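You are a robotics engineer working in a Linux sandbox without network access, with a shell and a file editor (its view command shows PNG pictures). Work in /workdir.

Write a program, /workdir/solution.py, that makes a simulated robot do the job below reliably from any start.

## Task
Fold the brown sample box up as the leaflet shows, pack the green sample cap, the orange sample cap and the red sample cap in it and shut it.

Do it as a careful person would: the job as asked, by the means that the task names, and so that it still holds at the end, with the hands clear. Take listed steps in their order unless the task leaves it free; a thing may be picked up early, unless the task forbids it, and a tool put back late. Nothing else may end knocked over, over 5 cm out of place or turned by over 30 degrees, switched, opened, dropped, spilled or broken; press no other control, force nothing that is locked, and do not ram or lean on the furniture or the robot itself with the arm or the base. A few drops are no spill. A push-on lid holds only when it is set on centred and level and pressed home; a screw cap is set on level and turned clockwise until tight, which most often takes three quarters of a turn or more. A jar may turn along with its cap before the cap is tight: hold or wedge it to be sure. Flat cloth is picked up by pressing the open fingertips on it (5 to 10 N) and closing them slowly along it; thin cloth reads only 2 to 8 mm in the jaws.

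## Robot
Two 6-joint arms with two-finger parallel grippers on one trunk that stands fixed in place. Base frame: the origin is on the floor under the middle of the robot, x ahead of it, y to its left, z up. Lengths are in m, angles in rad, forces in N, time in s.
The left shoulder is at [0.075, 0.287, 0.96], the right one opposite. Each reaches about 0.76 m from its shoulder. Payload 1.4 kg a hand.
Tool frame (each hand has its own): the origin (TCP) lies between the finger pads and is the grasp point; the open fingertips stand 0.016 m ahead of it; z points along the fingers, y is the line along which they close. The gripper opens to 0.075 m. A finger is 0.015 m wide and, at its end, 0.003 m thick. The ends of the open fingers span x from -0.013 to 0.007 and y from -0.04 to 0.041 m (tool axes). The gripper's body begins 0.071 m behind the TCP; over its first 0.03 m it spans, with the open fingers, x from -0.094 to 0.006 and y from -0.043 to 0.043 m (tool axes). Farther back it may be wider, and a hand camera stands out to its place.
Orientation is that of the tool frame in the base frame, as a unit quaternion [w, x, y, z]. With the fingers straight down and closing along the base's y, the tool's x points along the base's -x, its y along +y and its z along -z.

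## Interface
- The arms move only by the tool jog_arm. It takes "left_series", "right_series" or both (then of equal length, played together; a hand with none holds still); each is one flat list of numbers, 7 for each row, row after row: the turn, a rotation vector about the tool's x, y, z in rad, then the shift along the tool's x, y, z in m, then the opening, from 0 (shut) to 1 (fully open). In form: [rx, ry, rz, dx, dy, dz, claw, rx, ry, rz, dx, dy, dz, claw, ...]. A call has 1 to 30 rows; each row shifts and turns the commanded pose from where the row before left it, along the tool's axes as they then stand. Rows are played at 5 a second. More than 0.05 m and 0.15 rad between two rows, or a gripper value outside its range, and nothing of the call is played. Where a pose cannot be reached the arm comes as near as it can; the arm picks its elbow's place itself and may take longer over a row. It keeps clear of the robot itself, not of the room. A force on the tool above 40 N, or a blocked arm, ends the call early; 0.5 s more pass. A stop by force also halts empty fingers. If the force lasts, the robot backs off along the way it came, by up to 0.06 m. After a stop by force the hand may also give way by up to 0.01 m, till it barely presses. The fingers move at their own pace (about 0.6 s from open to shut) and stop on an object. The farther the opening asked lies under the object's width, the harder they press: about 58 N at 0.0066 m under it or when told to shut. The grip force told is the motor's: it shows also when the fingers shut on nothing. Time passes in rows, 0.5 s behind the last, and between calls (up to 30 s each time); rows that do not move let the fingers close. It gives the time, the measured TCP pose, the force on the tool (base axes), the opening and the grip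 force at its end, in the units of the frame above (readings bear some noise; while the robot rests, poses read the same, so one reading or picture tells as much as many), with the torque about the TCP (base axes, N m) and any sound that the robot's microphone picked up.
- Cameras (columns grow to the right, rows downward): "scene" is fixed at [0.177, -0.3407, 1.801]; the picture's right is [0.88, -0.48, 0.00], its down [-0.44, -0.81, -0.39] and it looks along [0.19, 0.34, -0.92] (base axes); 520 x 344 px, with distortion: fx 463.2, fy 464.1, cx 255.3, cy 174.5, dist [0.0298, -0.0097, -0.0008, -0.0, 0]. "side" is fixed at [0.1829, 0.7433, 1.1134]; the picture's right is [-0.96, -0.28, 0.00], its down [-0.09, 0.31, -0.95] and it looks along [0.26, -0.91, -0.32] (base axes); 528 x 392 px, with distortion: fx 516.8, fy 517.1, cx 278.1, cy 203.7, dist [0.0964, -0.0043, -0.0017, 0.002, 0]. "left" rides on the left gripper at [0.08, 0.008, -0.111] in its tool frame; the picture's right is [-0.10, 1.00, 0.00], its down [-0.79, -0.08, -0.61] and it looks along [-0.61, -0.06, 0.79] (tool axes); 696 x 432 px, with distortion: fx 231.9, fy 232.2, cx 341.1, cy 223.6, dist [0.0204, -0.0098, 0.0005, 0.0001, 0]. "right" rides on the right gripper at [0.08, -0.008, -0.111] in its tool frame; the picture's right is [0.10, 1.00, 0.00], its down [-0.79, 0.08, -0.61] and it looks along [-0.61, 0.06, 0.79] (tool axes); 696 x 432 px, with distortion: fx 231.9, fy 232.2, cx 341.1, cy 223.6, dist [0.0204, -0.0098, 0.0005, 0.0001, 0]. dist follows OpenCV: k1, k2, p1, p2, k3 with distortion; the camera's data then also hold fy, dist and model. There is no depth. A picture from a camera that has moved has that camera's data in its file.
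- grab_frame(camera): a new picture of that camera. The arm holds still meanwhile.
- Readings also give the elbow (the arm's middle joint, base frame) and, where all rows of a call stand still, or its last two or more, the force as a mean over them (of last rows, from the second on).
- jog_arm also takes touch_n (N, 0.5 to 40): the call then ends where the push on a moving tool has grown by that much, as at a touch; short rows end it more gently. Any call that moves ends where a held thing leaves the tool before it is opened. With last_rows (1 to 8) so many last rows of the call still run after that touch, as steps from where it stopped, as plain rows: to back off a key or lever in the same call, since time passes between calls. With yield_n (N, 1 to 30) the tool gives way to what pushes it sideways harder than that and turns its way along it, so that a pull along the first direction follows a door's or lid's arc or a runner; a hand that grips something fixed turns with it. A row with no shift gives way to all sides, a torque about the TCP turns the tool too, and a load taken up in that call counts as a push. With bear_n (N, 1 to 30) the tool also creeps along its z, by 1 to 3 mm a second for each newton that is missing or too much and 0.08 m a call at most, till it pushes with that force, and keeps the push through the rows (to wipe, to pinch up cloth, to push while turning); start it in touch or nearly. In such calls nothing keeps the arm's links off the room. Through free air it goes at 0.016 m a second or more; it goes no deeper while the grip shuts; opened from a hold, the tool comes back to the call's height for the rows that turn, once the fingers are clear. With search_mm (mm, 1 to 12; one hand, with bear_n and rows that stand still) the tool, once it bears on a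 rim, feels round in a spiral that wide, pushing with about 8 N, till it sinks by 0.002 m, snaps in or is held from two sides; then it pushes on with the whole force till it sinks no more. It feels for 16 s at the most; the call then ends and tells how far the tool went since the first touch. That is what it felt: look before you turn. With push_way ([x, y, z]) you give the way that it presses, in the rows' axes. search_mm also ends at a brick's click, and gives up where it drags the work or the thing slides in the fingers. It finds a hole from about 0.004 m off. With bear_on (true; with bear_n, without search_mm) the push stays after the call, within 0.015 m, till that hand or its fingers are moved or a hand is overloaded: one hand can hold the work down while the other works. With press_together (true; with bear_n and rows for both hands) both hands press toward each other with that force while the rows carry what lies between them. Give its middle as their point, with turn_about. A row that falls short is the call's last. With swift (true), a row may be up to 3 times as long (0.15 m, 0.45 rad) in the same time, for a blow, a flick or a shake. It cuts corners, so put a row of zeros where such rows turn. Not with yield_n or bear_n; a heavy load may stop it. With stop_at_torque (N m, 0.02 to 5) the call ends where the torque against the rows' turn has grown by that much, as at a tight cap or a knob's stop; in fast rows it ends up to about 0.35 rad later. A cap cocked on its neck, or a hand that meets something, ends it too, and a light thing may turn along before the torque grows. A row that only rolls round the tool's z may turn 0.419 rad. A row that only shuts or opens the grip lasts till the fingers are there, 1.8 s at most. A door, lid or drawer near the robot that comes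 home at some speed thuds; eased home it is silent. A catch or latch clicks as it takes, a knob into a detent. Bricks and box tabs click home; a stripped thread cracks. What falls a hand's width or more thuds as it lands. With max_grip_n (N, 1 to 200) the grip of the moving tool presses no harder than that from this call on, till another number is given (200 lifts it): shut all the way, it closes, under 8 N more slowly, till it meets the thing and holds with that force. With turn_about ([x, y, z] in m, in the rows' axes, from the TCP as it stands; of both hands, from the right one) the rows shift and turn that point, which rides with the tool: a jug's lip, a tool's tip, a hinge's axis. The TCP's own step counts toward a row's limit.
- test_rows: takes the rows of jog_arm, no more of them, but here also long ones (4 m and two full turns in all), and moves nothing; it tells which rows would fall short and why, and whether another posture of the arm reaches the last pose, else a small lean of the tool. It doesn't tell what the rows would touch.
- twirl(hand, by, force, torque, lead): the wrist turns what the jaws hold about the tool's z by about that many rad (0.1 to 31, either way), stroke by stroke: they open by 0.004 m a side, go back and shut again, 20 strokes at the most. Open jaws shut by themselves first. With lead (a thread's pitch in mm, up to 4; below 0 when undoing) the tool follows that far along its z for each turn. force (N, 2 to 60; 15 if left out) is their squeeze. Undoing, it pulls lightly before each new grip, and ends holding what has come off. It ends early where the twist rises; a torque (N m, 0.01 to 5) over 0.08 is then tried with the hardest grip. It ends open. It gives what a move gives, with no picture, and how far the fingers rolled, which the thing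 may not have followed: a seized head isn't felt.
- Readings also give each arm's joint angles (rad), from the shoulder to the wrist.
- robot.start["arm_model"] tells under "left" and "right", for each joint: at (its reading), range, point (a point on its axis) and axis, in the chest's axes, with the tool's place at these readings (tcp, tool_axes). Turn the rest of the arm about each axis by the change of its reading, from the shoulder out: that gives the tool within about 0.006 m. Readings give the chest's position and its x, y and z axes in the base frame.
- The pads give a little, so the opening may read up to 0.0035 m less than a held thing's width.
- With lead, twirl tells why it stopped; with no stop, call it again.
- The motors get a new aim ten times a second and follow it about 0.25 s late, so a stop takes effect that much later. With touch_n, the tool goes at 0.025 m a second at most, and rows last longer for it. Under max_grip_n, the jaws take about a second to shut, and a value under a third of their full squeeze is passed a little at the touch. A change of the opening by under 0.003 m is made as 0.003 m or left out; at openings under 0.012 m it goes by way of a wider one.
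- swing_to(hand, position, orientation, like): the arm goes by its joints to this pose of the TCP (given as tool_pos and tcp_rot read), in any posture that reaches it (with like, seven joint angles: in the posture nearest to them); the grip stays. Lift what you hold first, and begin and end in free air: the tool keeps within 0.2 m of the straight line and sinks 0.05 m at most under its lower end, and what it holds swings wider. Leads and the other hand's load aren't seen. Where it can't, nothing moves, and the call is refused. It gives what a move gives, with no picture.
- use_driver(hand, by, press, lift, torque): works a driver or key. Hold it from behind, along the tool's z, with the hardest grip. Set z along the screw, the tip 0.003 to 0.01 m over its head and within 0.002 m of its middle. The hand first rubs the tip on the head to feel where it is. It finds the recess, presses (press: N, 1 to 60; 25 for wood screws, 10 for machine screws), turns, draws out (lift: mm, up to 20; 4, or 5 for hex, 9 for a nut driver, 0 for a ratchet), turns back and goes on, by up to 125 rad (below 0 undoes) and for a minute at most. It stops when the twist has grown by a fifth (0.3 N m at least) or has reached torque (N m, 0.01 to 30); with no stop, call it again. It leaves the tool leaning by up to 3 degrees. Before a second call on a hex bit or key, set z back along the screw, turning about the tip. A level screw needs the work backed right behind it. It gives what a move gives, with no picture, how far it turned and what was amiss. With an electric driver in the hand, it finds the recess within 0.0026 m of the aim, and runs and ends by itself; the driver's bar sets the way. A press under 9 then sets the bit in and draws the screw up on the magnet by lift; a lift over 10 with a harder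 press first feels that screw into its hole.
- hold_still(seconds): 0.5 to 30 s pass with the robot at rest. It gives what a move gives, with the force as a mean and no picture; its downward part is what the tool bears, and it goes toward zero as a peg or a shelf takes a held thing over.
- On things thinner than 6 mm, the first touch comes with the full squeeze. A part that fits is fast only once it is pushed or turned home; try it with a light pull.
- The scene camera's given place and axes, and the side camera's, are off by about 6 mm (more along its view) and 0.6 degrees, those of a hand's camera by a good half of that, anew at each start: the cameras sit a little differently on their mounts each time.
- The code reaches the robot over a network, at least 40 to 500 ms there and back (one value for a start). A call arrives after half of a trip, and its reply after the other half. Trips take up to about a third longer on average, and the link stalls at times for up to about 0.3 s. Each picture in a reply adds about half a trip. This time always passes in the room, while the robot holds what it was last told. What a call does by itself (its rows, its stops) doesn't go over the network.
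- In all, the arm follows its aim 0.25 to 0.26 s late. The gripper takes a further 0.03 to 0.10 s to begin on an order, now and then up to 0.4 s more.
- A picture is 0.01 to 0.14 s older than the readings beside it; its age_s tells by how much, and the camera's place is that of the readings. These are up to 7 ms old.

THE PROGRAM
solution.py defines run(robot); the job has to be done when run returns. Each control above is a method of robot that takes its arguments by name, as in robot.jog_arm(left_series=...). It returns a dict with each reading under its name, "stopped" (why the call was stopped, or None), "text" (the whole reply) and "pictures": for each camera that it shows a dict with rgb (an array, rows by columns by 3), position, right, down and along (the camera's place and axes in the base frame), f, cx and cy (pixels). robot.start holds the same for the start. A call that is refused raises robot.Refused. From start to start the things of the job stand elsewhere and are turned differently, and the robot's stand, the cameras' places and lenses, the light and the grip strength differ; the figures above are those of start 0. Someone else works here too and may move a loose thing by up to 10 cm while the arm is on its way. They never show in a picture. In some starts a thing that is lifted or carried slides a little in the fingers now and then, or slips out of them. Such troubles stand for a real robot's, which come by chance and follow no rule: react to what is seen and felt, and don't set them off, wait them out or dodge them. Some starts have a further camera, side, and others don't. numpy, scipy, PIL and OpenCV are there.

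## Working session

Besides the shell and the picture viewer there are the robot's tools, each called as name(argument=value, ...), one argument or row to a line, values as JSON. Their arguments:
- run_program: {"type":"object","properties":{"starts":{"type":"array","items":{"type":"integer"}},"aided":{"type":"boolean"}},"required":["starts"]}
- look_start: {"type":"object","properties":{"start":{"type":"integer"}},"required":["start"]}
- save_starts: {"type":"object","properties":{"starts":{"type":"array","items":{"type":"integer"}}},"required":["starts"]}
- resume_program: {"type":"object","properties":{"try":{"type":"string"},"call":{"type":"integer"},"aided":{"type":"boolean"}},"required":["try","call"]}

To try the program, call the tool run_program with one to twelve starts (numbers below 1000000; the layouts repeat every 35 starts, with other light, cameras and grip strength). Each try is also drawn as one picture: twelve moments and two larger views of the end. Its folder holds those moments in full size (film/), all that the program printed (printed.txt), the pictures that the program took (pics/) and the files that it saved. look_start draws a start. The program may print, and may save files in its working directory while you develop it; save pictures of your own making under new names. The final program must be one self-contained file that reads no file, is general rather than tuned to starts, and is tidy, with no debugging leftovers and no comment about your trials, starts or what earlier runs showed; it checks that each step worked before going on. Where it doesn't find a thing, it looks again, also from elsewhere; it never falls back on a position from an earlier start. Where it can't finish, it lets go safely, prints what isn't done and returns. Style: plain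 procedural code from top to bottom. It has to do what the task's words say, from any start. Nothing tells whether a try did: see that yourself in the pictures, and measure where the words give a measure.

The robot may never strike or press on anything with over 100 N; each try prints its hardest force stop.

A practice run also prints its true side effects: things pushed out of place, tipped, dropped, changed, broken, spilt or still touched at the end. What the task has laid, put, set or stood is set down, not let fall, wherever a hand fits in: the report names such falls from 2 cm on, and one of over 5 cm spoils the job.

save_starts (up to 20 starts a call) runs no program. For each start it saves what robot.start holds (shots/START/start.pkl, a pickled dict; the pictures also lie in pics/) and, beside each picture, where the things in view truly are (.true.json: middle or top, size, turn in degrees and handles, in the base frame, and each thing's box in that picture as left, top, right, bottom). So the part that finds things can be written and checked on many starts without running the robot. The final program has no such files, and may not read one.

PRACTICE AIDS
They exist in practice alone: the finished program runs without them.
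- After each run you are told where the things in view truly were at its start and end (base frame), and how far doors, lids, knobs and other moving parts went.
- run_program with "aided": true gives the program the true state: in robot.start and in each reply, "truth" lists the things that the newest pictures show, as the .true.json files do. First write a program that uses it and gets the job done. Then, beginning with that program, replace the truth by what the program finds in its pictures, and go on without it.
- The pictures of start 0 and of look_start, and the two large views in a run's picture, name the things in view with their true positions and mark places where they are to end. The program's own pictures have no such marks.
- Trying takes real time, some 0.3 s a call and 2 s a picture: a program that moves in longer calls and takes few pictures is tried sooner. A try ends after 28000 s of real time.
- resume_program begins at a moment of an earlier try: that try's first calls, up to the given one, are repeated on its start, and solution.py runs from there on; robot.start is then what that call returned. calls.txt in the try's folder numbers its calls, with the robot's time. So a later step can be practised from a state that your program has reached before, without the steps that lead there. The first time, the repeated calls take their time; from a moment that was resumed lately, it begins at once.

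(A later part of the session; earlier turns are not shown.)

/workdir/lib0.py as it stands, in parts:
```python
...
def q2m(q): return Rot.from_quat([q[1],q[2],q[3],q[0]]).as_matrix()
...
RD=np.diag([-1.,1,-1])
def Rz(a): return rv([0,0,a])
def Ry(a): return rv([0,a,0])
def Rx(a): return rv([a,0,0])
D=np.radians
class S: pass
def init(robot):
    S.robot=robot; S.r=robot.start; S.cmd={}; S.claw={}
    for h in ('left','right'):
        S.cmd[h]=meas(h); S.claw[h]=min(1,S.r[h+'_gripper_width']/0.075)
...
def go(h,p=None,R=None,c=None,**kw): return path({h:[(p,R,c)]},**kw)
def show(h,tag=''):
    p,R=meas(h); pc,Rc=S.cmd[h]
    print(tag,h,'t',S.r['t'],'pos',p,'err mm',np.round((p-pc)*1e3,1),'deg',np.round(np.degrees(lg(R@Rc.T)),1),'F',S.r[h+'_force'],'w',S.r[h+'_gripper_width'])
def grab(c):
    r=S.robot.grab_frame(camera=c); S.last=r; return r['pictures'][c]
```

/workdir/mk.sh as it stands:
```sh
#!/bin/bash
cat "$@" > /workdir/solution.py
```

```bash
cd /workdir; ls runs/003_start0 runs/003_start0/*/; head -c 2500 runs/003_start0/printed.txt; cat runs/003_start0/calls.txt | cut -c1-250
```

```text
runs/003_start0:
calls.txt
film
film.png
pics
printed.txt
solution.py

runs/003_start0/film/:
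00_0s.png
01_0s.png
02_5s.png
03_5s.png
04_5s.png
05_5s.png
06_12s.png
07_12s.png
08_12s.png
09_12s.png
10_17s.png
11_17s.png

runs/003_start0/pics/:
000_left.json
000_left.png
000_right.json
000_right.png
000_scene.json
000_scene.png
000_side.json
000_side.png
005_left.json
005_left.png
007_left.json
007_left.png
009_left.json
009_left.png
012_left.json
012_left.png
014_left.json
014_left.png
016_left.json
016_left.png
['Refused', 'start']
 left t 2.1 pos [0.3289 0.0016 0.9537] err mm [-1.1  1.6  3.7] deg [-0.5 -0.6 -0.5] F [-5.0, 6.0, -2.7] w 0.0751
t: 2.1
left_tool_pos: [0.3289, 0.0016, 0.9537]
left_tcp_rot: [0.005, 0.004, 1.0, -0.004]
left_force: [-5.0, 6.0, -2.7]
left_mean force: [-4.19, 4.75, -2.12]
left_moment: [-0.01, -0.03, -0.02]
left_gripper_width: 0.0751
left_gripper_force: 0.1
left_joint angles: [0.763, 0.644, 0.0, 1.075, 1.41, 1.573, 0.754]
left_elbow: [0.1892, 0.1771, 1.1711]
right_tool_pos: [0.3069, -0.54, 0.9519]
right_tcp_rot: [-0.001, 0.005, 1.0, -0.009]
right_force: [-0.5, -1.3, 0.6]
right_mean force: [-0.07, 0.02, 0.09]
right_moment: [-0.03, 0.02, 0.02]
right_gripper_width: 0.0751
right_gripper_force: 0.1
right_joint angles: [-0.684, 0.401, 0.0, 1.454, 1.278, 1.585, -0.674]
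right_elbow: [0.1559, -0.378, 1.2028]
left joints allow a turn about the tool's z of: [2.967, -1.222]
chest position: [0.0001, -0.0001, 0.96]
chest axes: [[1.0, 0.0, 0.0], [0.0, 1.0, 0.0], [0.0, 0.0, 1.0]]
dict_keys(['stopped', 'text', 't', 'left_tool_pos', 'left_tcp_rot', 'left_force', 'left_mean force', 'left_moment', 'left_gripper_width', 'left_gripper_force', 'left_joint angles', 'left_elbow', 'right_tool_pos', 'right_tcp_rot', 'right_force', 'right_mean force', 'right_moment', 'right_gripper_width', 'right_gripper_force', 'right_joint angles', 'right_elbow', "left joints allow a turn about the tool's z of", 'chest position', 'chest axes', 'truth', 'pictures']) []
same left t 3.6 pos [0.3287 0.0017 0.9538] err mm [-1.3  1.7  3.8] deg [-0.3 -0.5 -0.5] F [-5.1, 4.8, -3.0] w 0.0751
same left t 5.1 pos [0.3287 0.0016 0.9538] err mm [-1.3  1.6  3.8] deg [-0.3 -0.5 -0.5] F [-5.2, 5.5, -3.0] w 0.0751
taken
dict_keys(['stopped', 'text', 'taken', 'truth', 'pictures'])
 left t 7.0 pos [0.3528 0.0025 0.9217] err mm [-67.2   2.5  71.7] deg [  0.5 -23.3   0.6] F [-6.8, 5.1, -2.8] w 0.0751
 left t 9.3 pos [0.3312 0.0023 0.9666] err mm [-88.8   2.3  66.6] deg [ -0.2 -21.3  -0.3] F [3.8, -3.2, 1.7] w 0.0751
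 left t 11.9 pos [ 0.4417 -0.014   1.0889] err mm [-138.3    6.   118.9] deg [ -1.6 -19.4   0.5] F [-1.6, 2.7, -0.3] w 0.0751
 left t 13.7 pos [ 0.4526 -0.0179  1.0837] err mm [-167.4    2.1  153.7] deg [ -1.3 -20.7   0.1] F [-1.7, 1.3, -0.8] w 0.0751
 left t 16.2 pos [ 0.3835 -0.019   1.0664] err mm [-166.5    1.   116.4] deg [  0.5 -19.3  -0.8] F [2.4, -4.7, 3.0] w 0.0751
[{"name": "brown sample box", "centre": [0.378, 0.014, 0.741], "size": [0.203, 0.133, 0.003], "yaw": -88.0, "tilt": 0,1 2.1 s jog_arm
2 3.6 s jog_arm
3 5.1 s jog_arm
4 5.5 s grab_frame
5 7.0 s jog_arm
6 7.4 s grab_frame
7 9.3 s jog_arm
8 9.7 s grab_frame
9 11.9 s jog_arm
10 12.3 s grab_frame
11 13.7 s jog_arm
12 14.1 s grab_frame
13 16.2 s jog_arm
14 16.5 s grab_frame
```

View /workdir/runs/003_start0/film.png

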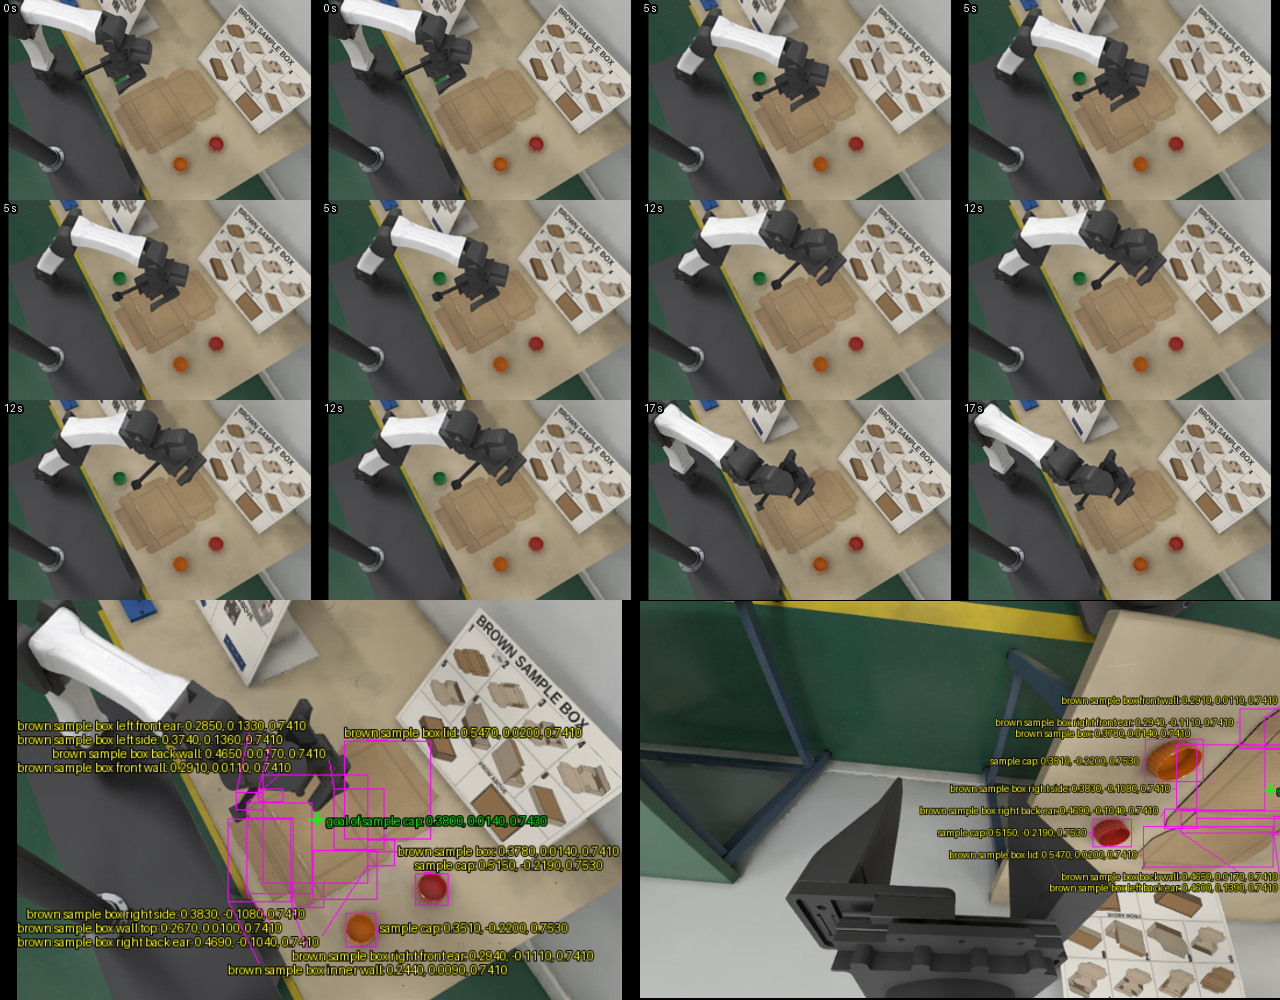

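```bash
cd /workdir; python3 -c "
from PIL import Image
im=Image.open('runs/003_start0/pics/014_left.png').rotate(180); im.resize((1392,864),Image.LANCZOS).save('v/a.png')
"
```

```text
(no output)
```

View /workdir/v/a.png

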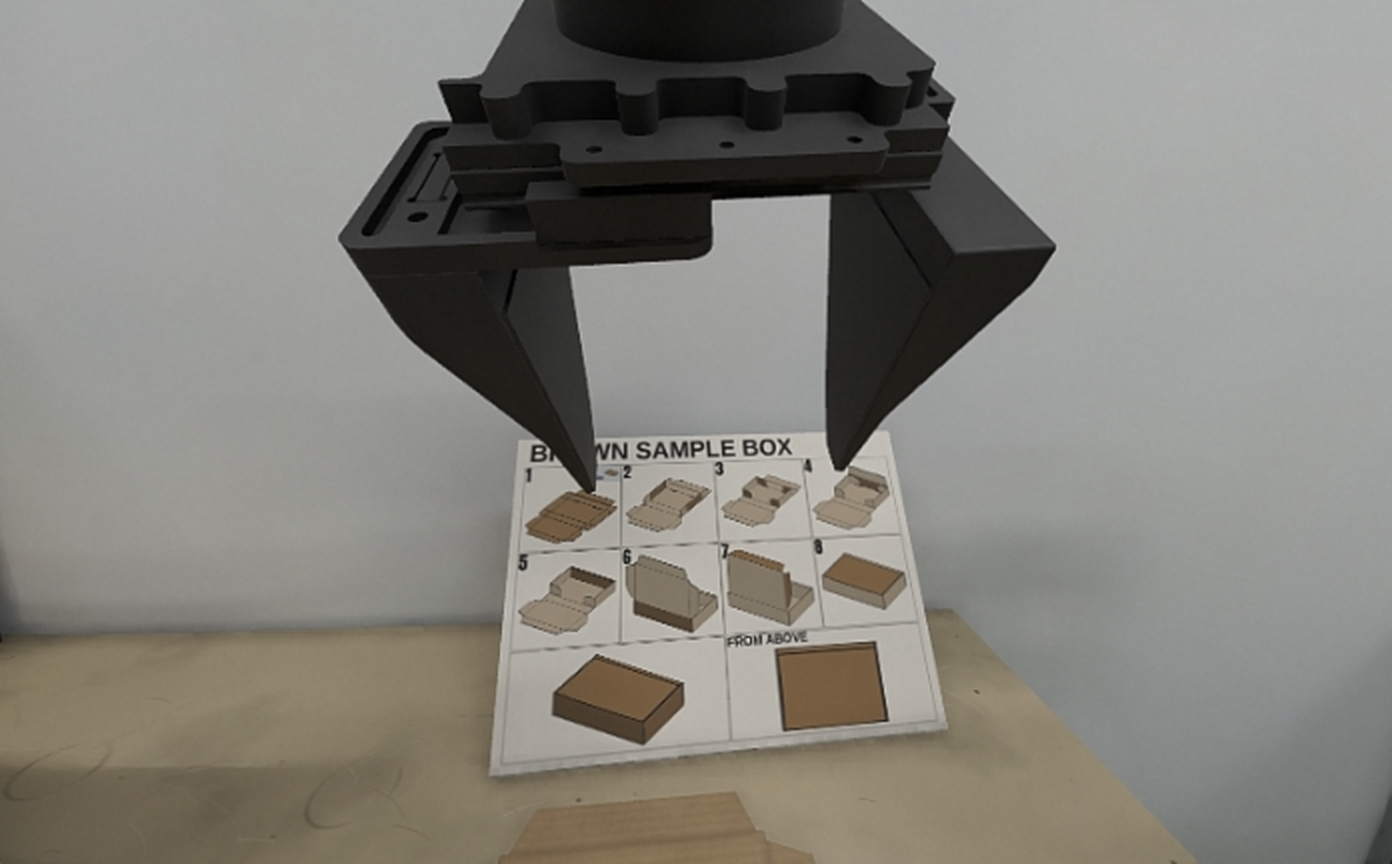

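```bash
cd /workdir; cat >> lib0.py <<'E'
R0=np.array([[0,0,1.],[0,1,0],[-1,0,0]])
LO=np.array([-2.58,-1.535,0.035,-1.535,0.035,-2.059]); HI=np.array([3.01,2.059,3.054,1.535,3.106,2.059])
def ik(h,p,R):
    s=1 if h=='left' else -1
    W=np.asarray(p)-R@[0.044,0,0.1663]-[0.06,0.3*s,0.96]
    a1=np.arctan2(W[1],W[0]); M=Rz(-a1)@R@R0.T
    a5=np.arcsin(np.clip(M[1,0],-1,1)); phi=np.arctan2(-M[2,0],M[0,0]); a6=np.arctan2(-M[1,2],M[1,1])
    r=np.hypot(W[0],W[1])-0.02-0.074*np.cos(phi); z=W[2]+0.074*np.sin(phi)
    l1,l2=0.264,np.hypot(0.245,0.06); d=np.hypot(r,z)
    c=(d*d-l1*l1-l2*l2)/(2*l1*l2)
    if abs(c)>1: return None
    e=np.arccos(c); q2=np.arctan2(r,z)-np.arctan2(l2*np.sin(e),l1+l2*np.cos(e)); q3=e+np.arctan2(0.06,0.245)
    return np.array([-s*a1,q2,q3,phi-q2-q3+np.pi/2,np.pi/2+s*a5,-s*a6])
def margin(h,p,R):
    q=ik(h,p,R)
    if q is None: return -1
    return min(np.min(q-LO),np.min(HI-q),q[2]-0.24)
def fk(h,q):
    s=1 if h=='left' else -1
    R=Rz(-s*q[0]); p=np.array([0.06,0.3*s,0.96])+R@[0.02,0,0]
    R=R@Ry(q[1]); p=p+R@[0,0,0.264]
    R=R@Ry(q[2]-np.pi/2); p=p+R@[0.245,0,0.06]
    R=R@Ry(q[3]); p=p+R@[0.074,0,0]
    R=R@Rz(s*(q[4]-np.pi/2))@Rx(-s*q[5])@R0
    return p+R@[0.044,0,0.1663],R
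def ori(yaw,pitch=0,roll=0):
    "fingers down, camera looking toward yaw; pitch>0 points the fingers toward yaw; roll about the heading"
    return Rz(D(yaw))@Rx(D(roll))@Ry(-D(pitch))@RD
E
cat > t.py <<'E'
exec(open('lib0.py').read())
for st in range(4):
  s=pickle.load(open(f'shots/{st}/start.pkl','rb'))
  for h in ('left','right'):
    q=np.delete(s[h+'_joint angles'],2)
    print(ik(h,s[h+'_tool_pos'],q2m(s[h+'_tcp_rot']))-q, fk(h,q)[0]-s[h+'_tool_pos'])
print(ori(0,30))
for z in (0.756,0.80,0.86):
  for pitch in (-20,-10,0,15,30,45,60):
    ok=[r for r in np.arange(0.05,0.9,0.01) if margin('left',[0.06+r,0.3,z],ori(0,pitch))>0.05]
    print(z,pitch,(round(min(ok),2),round(max(ok),2)) if ok else None)
E
python3 t.py
cat > exp/e2.py <<'E'
def run(robot):
    init(robot)
    log=[]
    def look(h,p,R):
        print('margin',margin(h,p,R))
        go(h,p,R,hold=2); show(h); pic=grab(h); log.append((h,dict(S.r),pic,S.cmd[h]))
    look('left',[0.63,-0.03,0.93],ori(0,35))
    look('left',[0.62,-0.06,0.88],ori(0,45))
    look('left',[0.45,0.05,0.86],ori(-30,10))
    look('left',[0.36,0.02,0.86],ori(0,0))
    look('left',[0.30,0.02,0.80],ori(0,0))
    look('left',[0.30,0.12,0.80],ori(0,0))
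    look('left',[0.38,0.14,0.79],ori(-90,0))
    look('left',[0.46,0.12,0.79],ori(-90,0))
    look('left',[0.54,0.12,0.79],ori(-70,20))
    look('left',[0.28,0.12,0.79],ori(-90,0))
    look('left',[0.38,0.12,0.88],ori(-90,10))
    look('left',[0.38,0.12,0.80],ori(-60,40))
    look('left',[0.30,0.3,0.92],ori(-45,10))
    look('right',[0.30,-0.2,0.92],ori(45,10))
    look('right',[0.36,-0.02,0.86],ori(0,0))
    look('right',[0.30,-0.02,0.80],ori(0,0))
    look('right',[0.38,-0.12,0.79],ori(90,0))
    look('right',[0.54,-0.10,0.79],ori(70,20))
    look('right',[0.38,-0.12,0.88],ori(90,10))
    look('right',[0.38,-0.12,0.80],ori(60,40))
    go('right',c=0,hold=4); look('right',[0.38,-0.12,0.80],ori(60,20))
    grab('side')
    pickle.dump(log,open('log.pkl','wb'))
E
./mk.sh lib0.py exp/e2.py
```

```text
[-0.0005 -0.0006  0.0005  0.     -0.      0.0025] [ 0.     -0.0001 -0.0001]
[ 0.      0.     -0.0005 -0.0006  0.0011 -0.0001] [-0.0001  0.0003 -0.0001]
[ 0.0001  0.0002 -0.0016  0.0015 -0.0012 -0.0009] [ 0.0001  0.0002 -0.0004]
[ 0.0011  0.002  -0.      0.0006  0.001   0.0011] [ 0.0001 -0.0002  0.0005]
[-0.0007  0.0004  0.0002 -0.0003 -0.0001  0.0013] [-0.0002 -0.0001  0.0002]
[-0.0002  0.0005 -0.001   0.0004 -0.0011 -0.0011] [-0.0001 -0.0001 -0.0001]
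[-0.0009  0.0002 -0.0005  0.0007 -0.      0.0021] [-0.0002 -0.0001 -0.0001]
[ 0.0005  0.0002 -0.0016 -0.0003  0.0011 -0.0005] [-0.0005 -0.0001 -0.0002]
[[-0.866  0.     0.5  ]
 [ 0.     1.     0.   ]
 [-0.5    0.    -0.866]]
0.756 -20 (np.float64(0.05), np.float64(0.4))
0.756 -10 (np.float64(0.05), np.float64(0.44))
0.756 0 (np.float64(0.07), np.float64(0.49))
0.756 15 (np.float64(0.13), np.float64(0.55))
0.756 30 (np.float64(0.2), np.float64(0.61))
0.756 45 (np.float64(0.26), np.float64(0.67))
0.756 60 (np.float64(0.33), np.float64(0.72))
0.8 -20 (np.float64(0.05), np.float64(0.38))
0.8 -10 (np.float64(0.05), np.float64(0.44))
0.8 0 (np.float64(0.05), np.float64(0.48))
0.8 15 (np.float64(0.1), np.float64(0.54))
0.8 30 (np.float64(0.17), np.float64(0.61))
0.8 45 (np.float64(0.25), np.float64(0.67))
0.8 60 (np.float64(0.31), np.float64(0.72))
0.86 -20 (np.float64(0.05), np.float64(0.35))
0.86 -10 (np.float64(0.05), np.float64(0.41))
0.86 0 (np.float64(0.05), np.float64(0.46))
0.86 15 (np.float64(0.05), np.float64(0.53))
0.86 30 (np.float64(0.07), np.float64(0.6))
0.86 45 (np.float64(0.14), np.float64(0.66))
0.86 60 (np.float64(0.29), np.float64(0.71))
```

run_program(
  starts=[0],
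)

```text
start 0: the program ran to its end; ended at 69 s after 44 calls; force stops 0; side effects: none; picture: runs/004_start0/film.png
truly, at the start (base frame, m): brown sample box middle [0.378, 0.014, 0.741], turned -88.0 degrees; sample cap middle [0.31, 0.229, 0.753], turned -104.0 degrees; brown sample box inside top [0.38, 0.014, 0.743], turned -88.0 degrees; sample cap middle [0.351, -0.22, 0.753], turned 77.0 degrees; sample cap middle [0.515, -0.219, 0.753], turned 14.0 degrees; brown sample box left front ear middle [0.285, 0.133, 0.741], turned to 0.0 degrees (shut 90.0, open 0.0); brown sample box wall top middle [0.267, 0.01, 0.741], turned to -0.0 degrees (shut 90.0, open 0.0); brown sample box inner wall middle [0.244, 0.009, 0.741], turned to 0.0 degrees (shut 90.0, open 0.0); brown sample box front wall middle [0.291, 0.011, 0.741], turned to -0.0 degrees (shut 90.0, open 0.0); brown sample box left side middle [0.374, 0.136, 0.741], turned to 0.0 degrees (shut 90.0, open 0.0); brown sample box right front ear middle [0.294, -0.111, 0.741], turned to 0.0 degrees (shut 90.0, open 0.0); brown sample box left back ear middle [0.46, 0.139, 0.741], turned to 0.0 degrees (shut 90.0, open 0.0); brown sample box back wall middle [0.465, 0.017, 0.741], turned to -0.0 degrees (shut 90.0, open 0.0); brown sample box right side middle [0.383, -0.108, 0.741], turned to 0.0 degrees (shut 90.0, open 0.0); brown sample box right back ear middle [0.469, -0.104, 0.741], turned to 0.0 degrees (shut 90.0, open 0.0); brown sample box left lid wing middle [0.546, 0.133, 0.741], turned to 0.0 degrees (shut 90.0, open 0.0)
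truly, at the end (base frame, m): brown sample box middle [0.378, 0.014, 0.741], turned -88.0 degrees; sample cap middle [0.31, 0.229, 0.753], turned -104.0 degrees; brown sample box inside top [0.38, 0.014, 0.743], turned -88.0 degrees; sample cap middle [0.351, -0.22, 0.753], turned 77.0 degrees; sample cap middle [0.515, -0.219, 0.753], turned 14.0 degrees; brown sample box right side middle [0.383, -0.108, 0.741], turned to 0.0 degrees (shut 90.0, open 0.0); brown sample box right front ear middle [0.294, -0.111, 0.741], turned to 0.0 degrees (shut 90.0, open 0.0); brown sample box right back ear middle [0.469, -0.104, 0.741], turned to 0.0 degrees (shut 90.0, open 0.0); brown sample box front wall middle [0.291, 0.011, 0.741], turned to -0.0 degrees (shut 90.0, open 0.0); brown sample box back wall middle [0.465, 0.017, 0.741], turned to -0.0 degrees (shut 90.0, open 0.0); brown sample box wall top middle [0.267, 0.01, 0.741], turned to -0.0 degrees (shut 90.0, open 0.0); brown sample box right lid wing middle [0.554, -0.092, 0.741], turned to 0.0 degrees (shut 90.0, open 0.0); brown sample box inner wall middle [0.244, 0.009, 0.741], turned to 0.0 degrees (shut 90.0, open 0.0); brown sample box lid middle [0.547, 0.02, 0.741], turned to -0.0 degrees (shut 90.0, open 0.0); brown sample box left side middle [0.374, 0.136, 0.741], turned to 0.0 degrees (shut 90.0, open 0.0); brown sample box left front ear middle [0.285, 0.133, 0.741], turned to 0.0 degrees (shut 90.0, open 0.0)
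truly, parts that move: brown sample box left front ear turns from 90 (shut) to 0 (open) degrees: 0 at the start, 0 to 0 on the way, 0 at the end; brown sample box wall top turns from 90 (shut) to 0 (open) degrees: -0 at the start, -0 to -0 on the way, -0 at the end; brown sample box inner wall turns from 90 (shut) to 0 (open) degrees: 0 at the start, 0 to 0 on the way, 0 at the end; brown sample box front wall turns from 90 (shut) to 0 (open) degrees: -0 at the start, -0 to -0 on the way, -0 at the end; brown sample box left side turns from 90 (shut) to 0 (open) degrees: 0 at the start, 0 to 0 on the way, 0 at the end; brown sample box right front ear turns from 90 (shut) to 0 (open) degrees: 0 at the start, 0 to 0 on the way, 0 at the end; brown sample box left back ear turns from 90 (shut) to 0 (open) degrees: 0 at the start, 0 to 0 on the way, 0 at the end; brown sample box back wall turns from 90 (shut) to 0 (open) degrees: -0 at the start, -0 to -0 on the way, -0 at the end
eg [ 0.2 11.7 -1. ] F [4.4, -2.9, 0.2] w 0.0751
margin 0.7383822376054275
 left t 13.8 pos [0.1491 0.0675 0.8967] err mm [-150.9   47.5   96.7] deg [ 1.3 12.4 -0.7] F [2.6, -2.5, -0.4] w 0.0751
margin 0.8706085091454925
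 left t 16.5 pos [0.1473 0.1599 0.8968] err mm [-152.7   39.9   96.8] deg [-0.5 12.2  0. ] F [2.0, -3.1, 0.8] w 0.0751
margin 0.8160689902992009
 left t 20.7 pos [0.216  0.1871 0.8724] err mm [-164.    47.1   82.4] deg [ 0.2 13.1  0.4] F [-2.1, 1.2, -0.1] w 0.0751
margin 0.59426557501842
 left t 23.3 pos [0.2939 0.165  0.8548] err mm [-166.1   45.    64.8] deg [-0.2 12.6  0.2] F [-4.0, 1.6, 0.5] w 0.0751
margin 0.702282062470664
 left t 26.0 pos [0.3717 0.1701 0.8388] err mm [-168.3   50.1   48.8] deg [ 1.1 12.8 -0.9] F [-3.9, 1.4, -0.2] w 0.0751
margin 0.9225041364968307
 left t 29.8 pos [0.1275 0.1615 0.8919] err mm [-152.5   41.5  101.9] deg [-1.1 12.4 -0.6] F [3.4, -2.7, 0.2] w 0.0751
margin 0.6023163069391675
 left t 32.6 pos [0.2411 0.1668 0.9579] err mm [-138.9   46.8   77.9] deg [ 0.5 11.7  0.1] F [-3.3, 1.0, -1.5] w 0.0751
margin 0.6916988394854511
 left t 35.6 pos [0.2253 0.1663 0.8813] err mm [-154.7   46.3   81.3] deg [ 0.9 12.3 -0.8] F [2.9, -2.1, 0.8] w 0.0751
margin 0.5655654358876523
 left t 38.6 pos [0.1806 0.3162 0.9903] err mm [-119.4   16.2   70.3] deg [-4.4  9.2 -1.5] F [-1.5, -2.3, -2.7] w 0.0751
margin 0.6055754465504279
 right t 42.9 pos [ 0.2989 -0.2009  0.9226] err mm [-1.1 -0.9  2.6] deg [ 0.3 -0.5  0.1] F [-0.9, -0.5, 2.0] w 0.0751
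margin 0.4249707297061056
 right t 46.1 pos [ 0.3611 -0.0226  0.8625] err mm [ 1.1 -2.6  2.5] deg [ 0.9 -0.2  0.3] F [-4.6, -4.4, -0.4] w 0.0751
margin 0.7383822376054275
 right t 48.7 pos [ 0.2998 -0.0209  0.7929] err mm [-0.2 -0.9 -7.1] deg [-0.3  1.3  0.3] F [4.4, 3.4, -1.6] w 0.0751
margin 0.7898920297027011
 right t 53.1 pos [ 0.377  -0.1182  0.7838] err mm [-3.   1.8 -6.2] deg [-0.5  1.1 -0.6] F [3.3, 2.1, -1.0] w 0.0751
margin 0.6832853249059128
 right t 56.1 pos [ 0.5421 -0.1014  0.7983] err mm [ 2.1 -1.4  8.3] deg [-0.3 -1.4  0.5] F [-7.9, -2.0, 0.4] w 0.0751
margin 0.6023163069391675
 right t 59.3 pos [ 0.3855 -0.1184  0.8765] err mm [ 5.5  1.6 -3.5] deg [ 0.7  0.6 -0.9] F [3.6, 3.3, 0.3] w 0.0751
margin 0.6916988394854511
 right t 62.4 pos [ 0.3805 -0.1212  0.7995] err mm [ 0.5 -1.2 -0.5] deg [-1.2  0.1  0.4] F [1.0, 0.9, 0.5] w 0.0751
margin 1.0217803054121775
 right t 67.3 pos [ 0.3808 -0.1214  0.8025] err mm [ 0.8 -1.4  2.5] deg [ 0.8 -0.4  0.2] F [-3.8, -2.7, 0.5] w 0.0
```

```bash
cd /workdir; head -4 runs/004_start0/printed.txt; ls runs/004_start0 runs/004_start0/pics | tr '\n' ' '; cat > mont.py <<'E'
import sys,glob
from PIL import Image, ImageDraw
def mont(files,out='v/m.png',cols=3,scale=1.0,rot=False,crop=None):
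    ims=[Image.open(f).convert('RGB') for f in files]
    if crop: ims=[i.crop(crop) for i in ims]
    w=int(max(i.width for i in ims)*scale);h=int(max(i.height for i in ims)*scale)
    W=Image.new('RGB',(w*cols,h*((len(ims)+cols-1)//cols)))
    for k,(f,im) in enumerate(zip(files,ims)):
        im=im.resize((int(im.width*scale),int(im.height*scale)),Image.LANCZOS)
        ImageDraw.Draw(im).text((3,3),f.split('/')[-1],fill=(255,255,0))
        W.paste(im,((k%cols)*w,(k//cols)*h))
    W.save(out)
if __name__=='__main__':
    mont(sys.argv[3:],cols=int(sys.argv[1]),scale=float(sys.argv[2]))
E
python3 mont.py 3 1 $(ls runs/004_start0/pics/*_right.png | tail -8) $(ls runs/004_start0/pics/*_side.png | tail -1)
```

```text
margin -1
 left t 2.9 pos [0.499  0.0074 0.9673] err mm [-131.    37.4   37.3] deg [-2.  10.6 -0.5] F [-3.8, 3.1, -0.6] w 0.0751
margin -1
 left t 5.3 pos [ 0.4671 -0.0109  0.8861] err mm [-152.9   49.1    6.1] deg [ 2.1 15.8 -0.9] F [-0.4, 0.5, -2.1] w 0.0751
runs/004_start0: calls.txt film film.png log.pkl pics printed.txt solution.py  runs/004_start0/pics: 000_left.json 000_left.png 000_right.json 000_right.png 000_scene.json 000_scene.png 000_side.json 000_side.png 002_left.json 002_left.png 005_left.json 005_left.png 007_left.json 007_left.png 010_left.json 010_left.png 012_left.json 012_left.png 015_left.json 015_left.png 017_left.json 017_left.png 020_left.json 020_left.png 022_left.json 022_left.png 025_left.json 025_left.png 027_left.json 027_left.png 030_left.json 030_left.png 032_left.json 032_left.png 035_right.json 035_right.png 037_right.json 037_right.png 040_right.json 040_right.png 042_right.json 042_right.png 045_right.json 045_right.png 047_right.json 047_right.png 050_right.json 050_right.png 053_right.json 053_right.png 055_side.json 055_side.png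 
```

View /workdir/v/m.png

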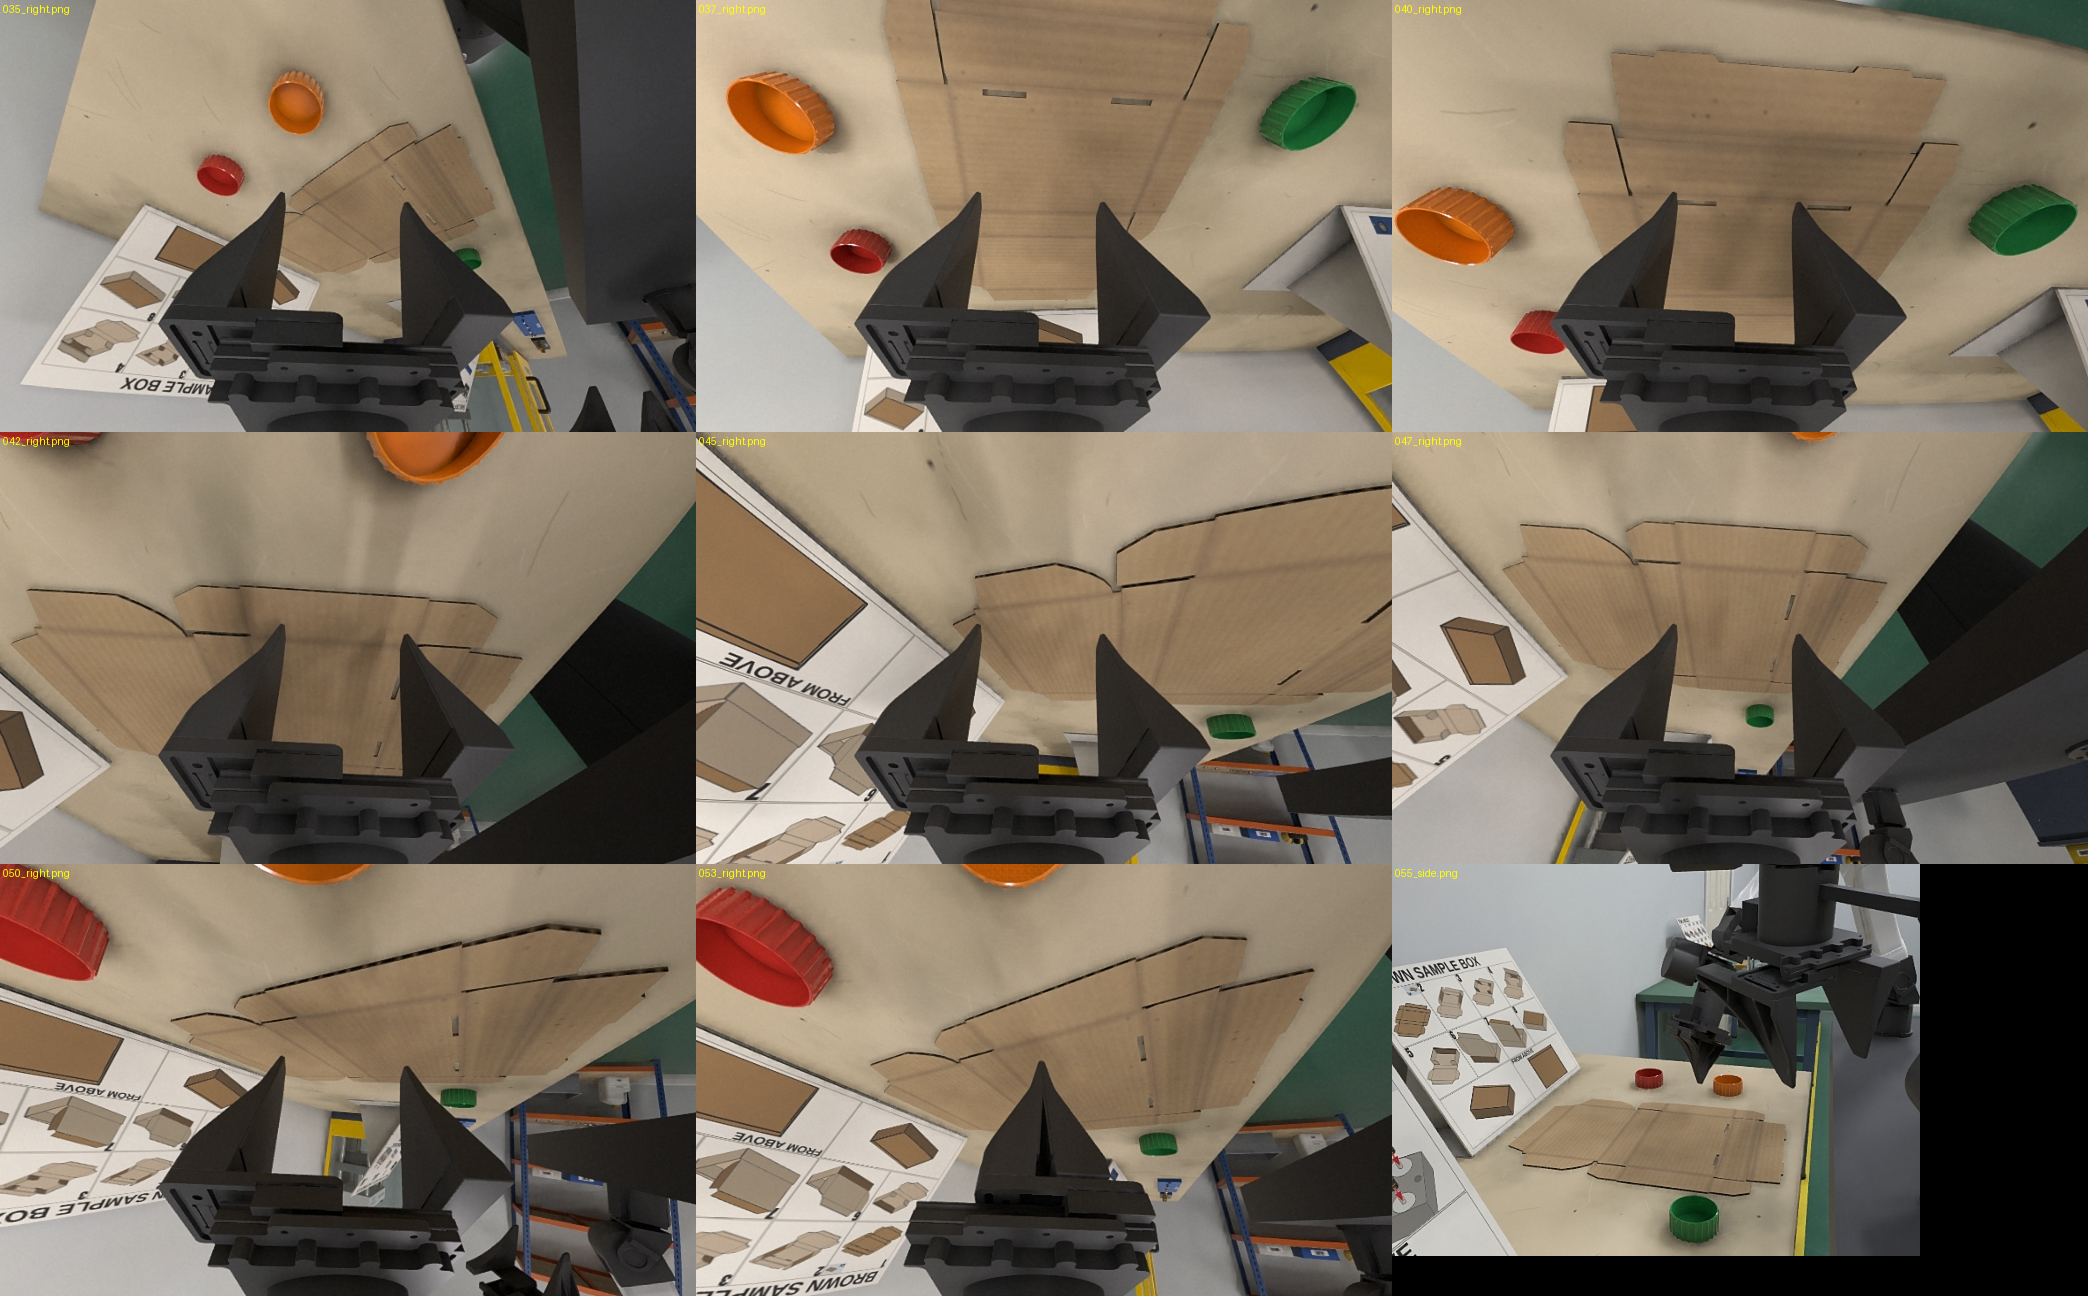

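```bash
cd /workdir; cat > vis.py <<'E'
import numpy as np, cv2, json
from PIL import Image
def loadpic(f):
    f=f.replace('.png','')
    d=json.load(open(f+'.json')); d={k:(np.array(v) if isinstance(v,list) else v) for k,v in d.items()}
    d['rgb']=np.array(Image.open(f+'.png').convert('RGB')); return d
def campose(pic):
    R=np.array([pic['right'],pic['down'],pic['along']]).T
    U,_,Vt=np.linalg.svd(R); return np.array(pic['position'],float),U@Vt
def project(pic,P,pose=None):
    p,R=pose or campose(pic)
    X=(np.asarray(P)-p)@R; z=np.maximum(X[...,2],1e-3); x=X[...,0]/z; y=X[...,1]/z
    k1,k2,p1,p2,k3=pic['dist']; r2=np.minimum(x*x+y*y,4); g=1+k1*r2+k2*r2*r2+k3*r2**3
    return np.stack([pic['f']*(x*g+2*p1*x*y+p2*(r2+2*x*x))+pic['cx'],pic['fy']*(y*g+p1*(r2+2*y*y)+2*p2*x*y)+pic['cy']],-1)
def ortho(pic,c,yaw,z=0.743,res=0.0005,ur=(-0.18,0.29),vr=(-0.17,0.17),pose=None):
    u,v=np.meshgrid(np.arange(*ur,res),np.arange(vr[1],vr[0],-res))
    P=np.stack([c[0]+u*np.cos(yaw)-v*np.sin(yaw),c[1]+u*np.sin(yaw)+v*np.cos(yaw),0*u+z],-1)
    m=project(pic,P,pose).astype(np.float32)
    return cv2.remap(pic['rgb'],m[...,0],m[...,1],cv2.INTER_CUBIC)
E
cat > t.py <<'E'
from vis import *
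ims=[]
for n in ('037_right','040_right','042_right','047_right','000_scene','000_left'):
    o=ortho(loadpic('runs/004_start0/pics/'+n),(0.378,0.014),np.radians(2.1),res=0.0007)
    for u in (-114.5,-107.7,-66.7,66.6,107.5,230.5):
        x=int((u+180)/0.7); cv2.line(o,(x,0),(x,40),(255,0,0),1); cv2.line(o,(x,200),(x,280),(255,0,0),1)
    for v in (101.5,-101.5,142.5,-142.5):
        y=int((170-v)/0.7); cv2.line(o,(220,y),(300,y),(255,0,0),1)
    ims.append(o)
Image.fromarray(np.vstack([np.hstack(ims[:3]),np.hstack(ims[3:])])).save('v/m.png')
E
python3 t.py
```

```text
(no output)
```

View /workdir/v/m.png

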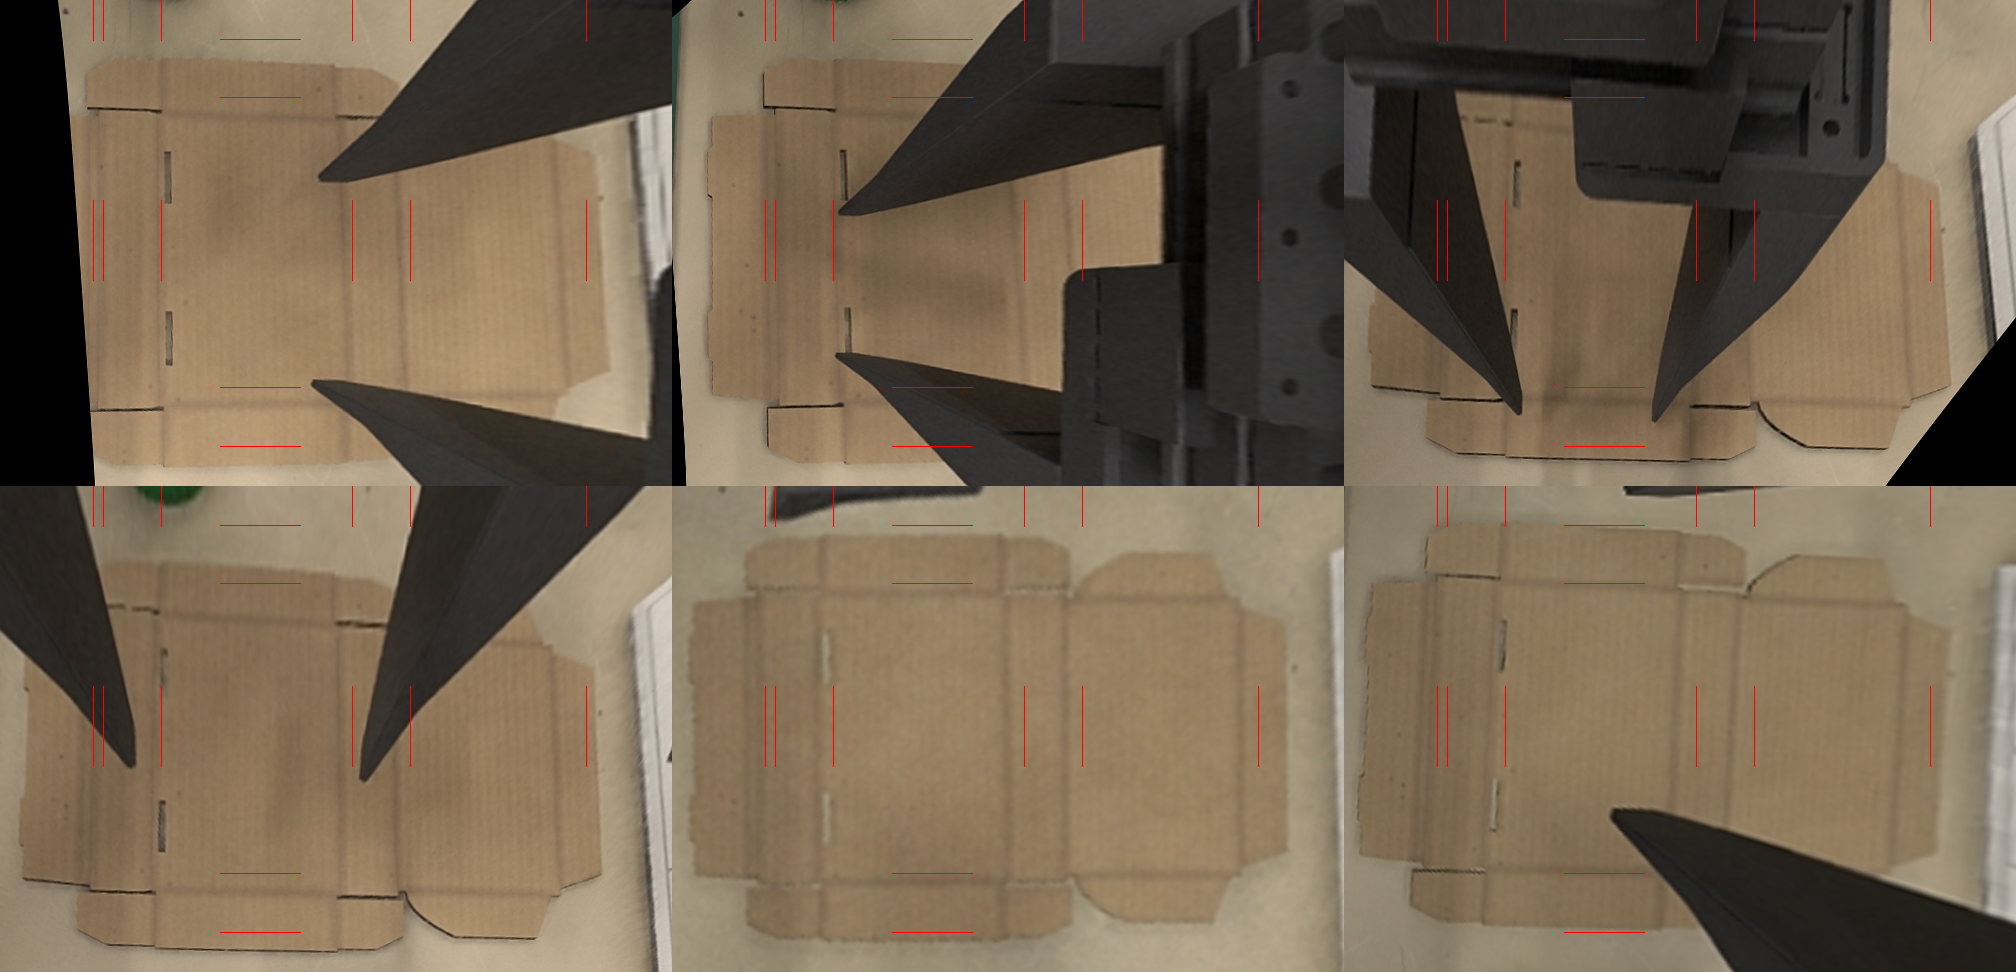

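```bash
cd /workdir; cat > fit0.py <<'E'
from vis import *
from scipy.spatial.transform import Rotation as Rot
from scipy.optimize import least_squares
from scipy.ndimage import map_coordinates, gaussian_filter1d
HALF=[(-154.5,0),(-154.5,39),(-157.5,41),(-157.5,73),(-154.5,75),(-154.5,98),(-114.5,98),None,(-114.8,104),(-114.8,130),(-100,141),(-63.2,141),(-63.2,142.5),(63.2,142.5),(63.2,141),(92,141),(110,130),(110,104),None,(113,104),(127,119),(146,127.6),(205,127.6),(216,97),(230.5,97),(230.5,93),(262.7,82),(262.7,0)]
def samples(step=4):
    P=[];N=[]
    for a,b in zip(HALF[:-1],HALF[1:]):
        if a is None or b is None: continue
        a=np.array(a,float);b=np.array(b,float);L=np.linalg.norm(b-a)
        if L<6: continue
        t=(b-a)/L;n=np.array([-t[1],t[0]])
        for s in np.linspace(2,L-2,max(2,int(L/step))):
            for m in (1,-1):
                P.append((a+t*s)*[1,m]);N.append(n*[1,m])
    return np.array(P)/1000,np.array(N)
def toworld(P,c,yaw,z):
    return np.stack([c[0]+P[...,0]*np.cos(yaw)-P[...,1]*np.sin(yaw),c[1]+P[...,0]*np.sin(yaw)+P[...,1]*np.cos(yaw),0*P[...,0]+z],-1)
def feat(pic):
    I=cv2.GaussianBlur(pic['rgb'].astype(np.float32),(0,0),0.7)
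    return I
def fitcam(pic,c,yaw,pose=None,rs=(16,10,6,4,3,3)):
    P,N=samples(); I=feat(pic); p0,R0=pose or campose(pic)
    W=toworld(P,c,yaw,0.743); W2=toworld(P+N*0.001,c,yaw,0.743); T=toworld(P+N[:,::-1]*[1,-1]*0.001,c,yaw,0.743)
    F=(I[...,0]-I[...,1])/(I.mean(2)+40)
    L=I.mean(2)
    x=np.zeros(6)
    def pz(x): return p0+x[:3],Rot.from_rotvec(x[3:]).as_matrix()@R0
    for r in rs:
        a=project(pic,W,pz(x)); t=project(pic,T,pz(x))-a; n=t[:,::-1]*[1,-1]; n/=np.linalg.norm(n,axis=1,keepdims=True)+1e-9
        n*=np.sign(((project(pic,W2,pz(x))-a)*n).sum(1))[:,None]
        s=np.arange(-r-3,r+3.01,0.5); Q=a[:,None]+n[:,None]*s[None,:,None]
        f=map_coordinates(F,[Q[...,1],Q[...,0]],order=1,cval=np.nan); l=map_coordinates(L,[Q[...,1],Q[...,0]],order=1,cval=np.nan)
        g=-gaussian_filter1d(f,2,axis=1,order=1)[:,6:-6]; ok=np.isfinite(g).all(1); g=np.nan_to_num(g); k=g.argmax(1)
        ok&=(g.max(1)>0.006)&(k>0)&(k<g.shape[1]-1)&(np.nan_to_num(l[:,0])>80)&(np.nan_to_num(l[:,-1])>80)
        tgt=a+n*s[6:-6][k][:,None]
        res=lambda x: np.r_[((project(pic,W[ok],pz(x))-tgt[ok])*n[ok]).sum(1),x[:3]/0.02,x[3:]/0.1]
        sol=least_squares(res,x,loss='soft_l1',f_scale=max(0.5,r/6),x_scale=0.01); x=sol.x
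    return pz(x),np.median(np.abs(sol.fun)),ok.sum()
if __name__=='__main__':
    import glob
    c=(0.378,0.014);yaw=np.radians(2.1)
    O=[];M=[]
    for f in sorted(glob.glob('runs/004_start0/pics/*.png')):
        pic=loadpic(f); pose,e,n=fitcam(pic,c,yaw); p0,R0=campose(pic)
        print(f[-13:],n,round(e,2),np.round((pose[0]-p0)*1e3,1),np.round(np.degrees(Rot.from_matrix(pose[1]@R0.T).as_rotvec()),2))
        if any(k in f for k in('037','040','042','045','047','000_left')):
            o=ortho(pic,c,yaw,pose=pose,res=0.0005)
            for m in(1,-1):
              for a,b in zip(HALF[:-1],HALF[1:]):
                if a and b and m==1: cv2.line(o,(int((a[0]+180)*2*16),int((170-m*a[1])*2*16)),(int((b[0]+180)*2*16),int((170-m*b[1])*2*16)),(255,0,0),1,shift=4)
            O.append(o)
    Image.fromarray(np.vstack([np.hstack(O[:2]),np.hstack(O[2:4]),np.hstack(O[4:6])])).save('v/m.png')
E
python3 fit0.py
```

```text
/000_left.png 271 0.05 [-1.8 -0.5 -2.2] [-1.02 -1.4   2.32]
000_right.png 175 0.42 [-13.1   0.1  -8.5] [-0.99 -4.62  0.16]
000_scene.png 306 0.4 [ 9.8 10.9  7.3] [-0.3   0.03 -0.19]
/000_side.png 297 0.06 [  5.6 -10.6   6.6] [ 0.52 -0.37  0.14]
/002_left.png 129 0.56 [-16.8 -19.8 -14.4] [-0.27 -4.29  3.86]
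/005_left.png 156 0.5 [-3.8  0.5 -2.8] [-1.95 -1.17  1.31]
/007_left.png 218 0.49 [ 0.6 -3.8  0.3] [-0.35 -0.47  2.13]
/010_left.png 101 0.39 [-13.9 -22.9   0.5] [ 2.96 -3.93  3.24]
/012_left.png 23 0.18 [-0.5  0.  -0.7] [-0.04 -1.53  1.92]
/015_left.png 78 0.07 [10.4  3.9 -2.6] [-1.38 -0.29  1.94]
/017_left.png 178 0.46 [-3.8 -1.4  0.4] [-0.29 -0.74  2.09]
/020_left.png 202 0.47 [-5.5 -2.5  0.5] [-0.14 -1.19  2.22]
/022_left.png 235 0.02 [-2.5 -1.5  2.5] [-0.24 -0.33  1.7 ]
/025_left.png 124 0.43 [-2.6 -2.4 10.4] [ 0.7  -0.12  2.04]
/027_left.png 255 0.46 [-4.  -3.3  2.2] [-0.02 -0.75  1.94]
/030_left.png 263 0.02 [-1.8 -0.4  3.4] [-0.72  0.08  1.18]
/032_left.png 163 0.01 [ 3.7  2.  14.5] [ 0.36 -0.85  1.62]
035_right.png 238 0.05 [-4.3  2.5 -1.1] [ 1.8  -3.09  0.51]
037_right.png 174 0.31 [-5.7 -3.1 -6.8] [ 3.16 -2.5   0.06]
040_right.png 126 0.44 [-7.2 -1.4 -5.7] [ 2.86 -1.82  0.04]
042_right.png 116 0.51 [ 5.4  6.6 -5. ] [ 1.81 -0.59  1.69]
045_right.png 176 0.34 [-5.1  1.2 -0.4] [ 1.43 -3.25  0.52]
047_right.png 254 0.02 [-3.3  4.1 -2.8] [ 2.28 -2.56  0.27]
050_right.png 266 0.48 [3.8 2.2 3.7] [ 1.22 -3.13  1.69]
053_right.png 244 0.11 [-0.6  1.6 -0.8] [ 1.87 -2.91  0.78]
/055_side.png 299 0.04 [  6.4 -10.    6.3] [ 0.48 -0.34  0.08]
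```

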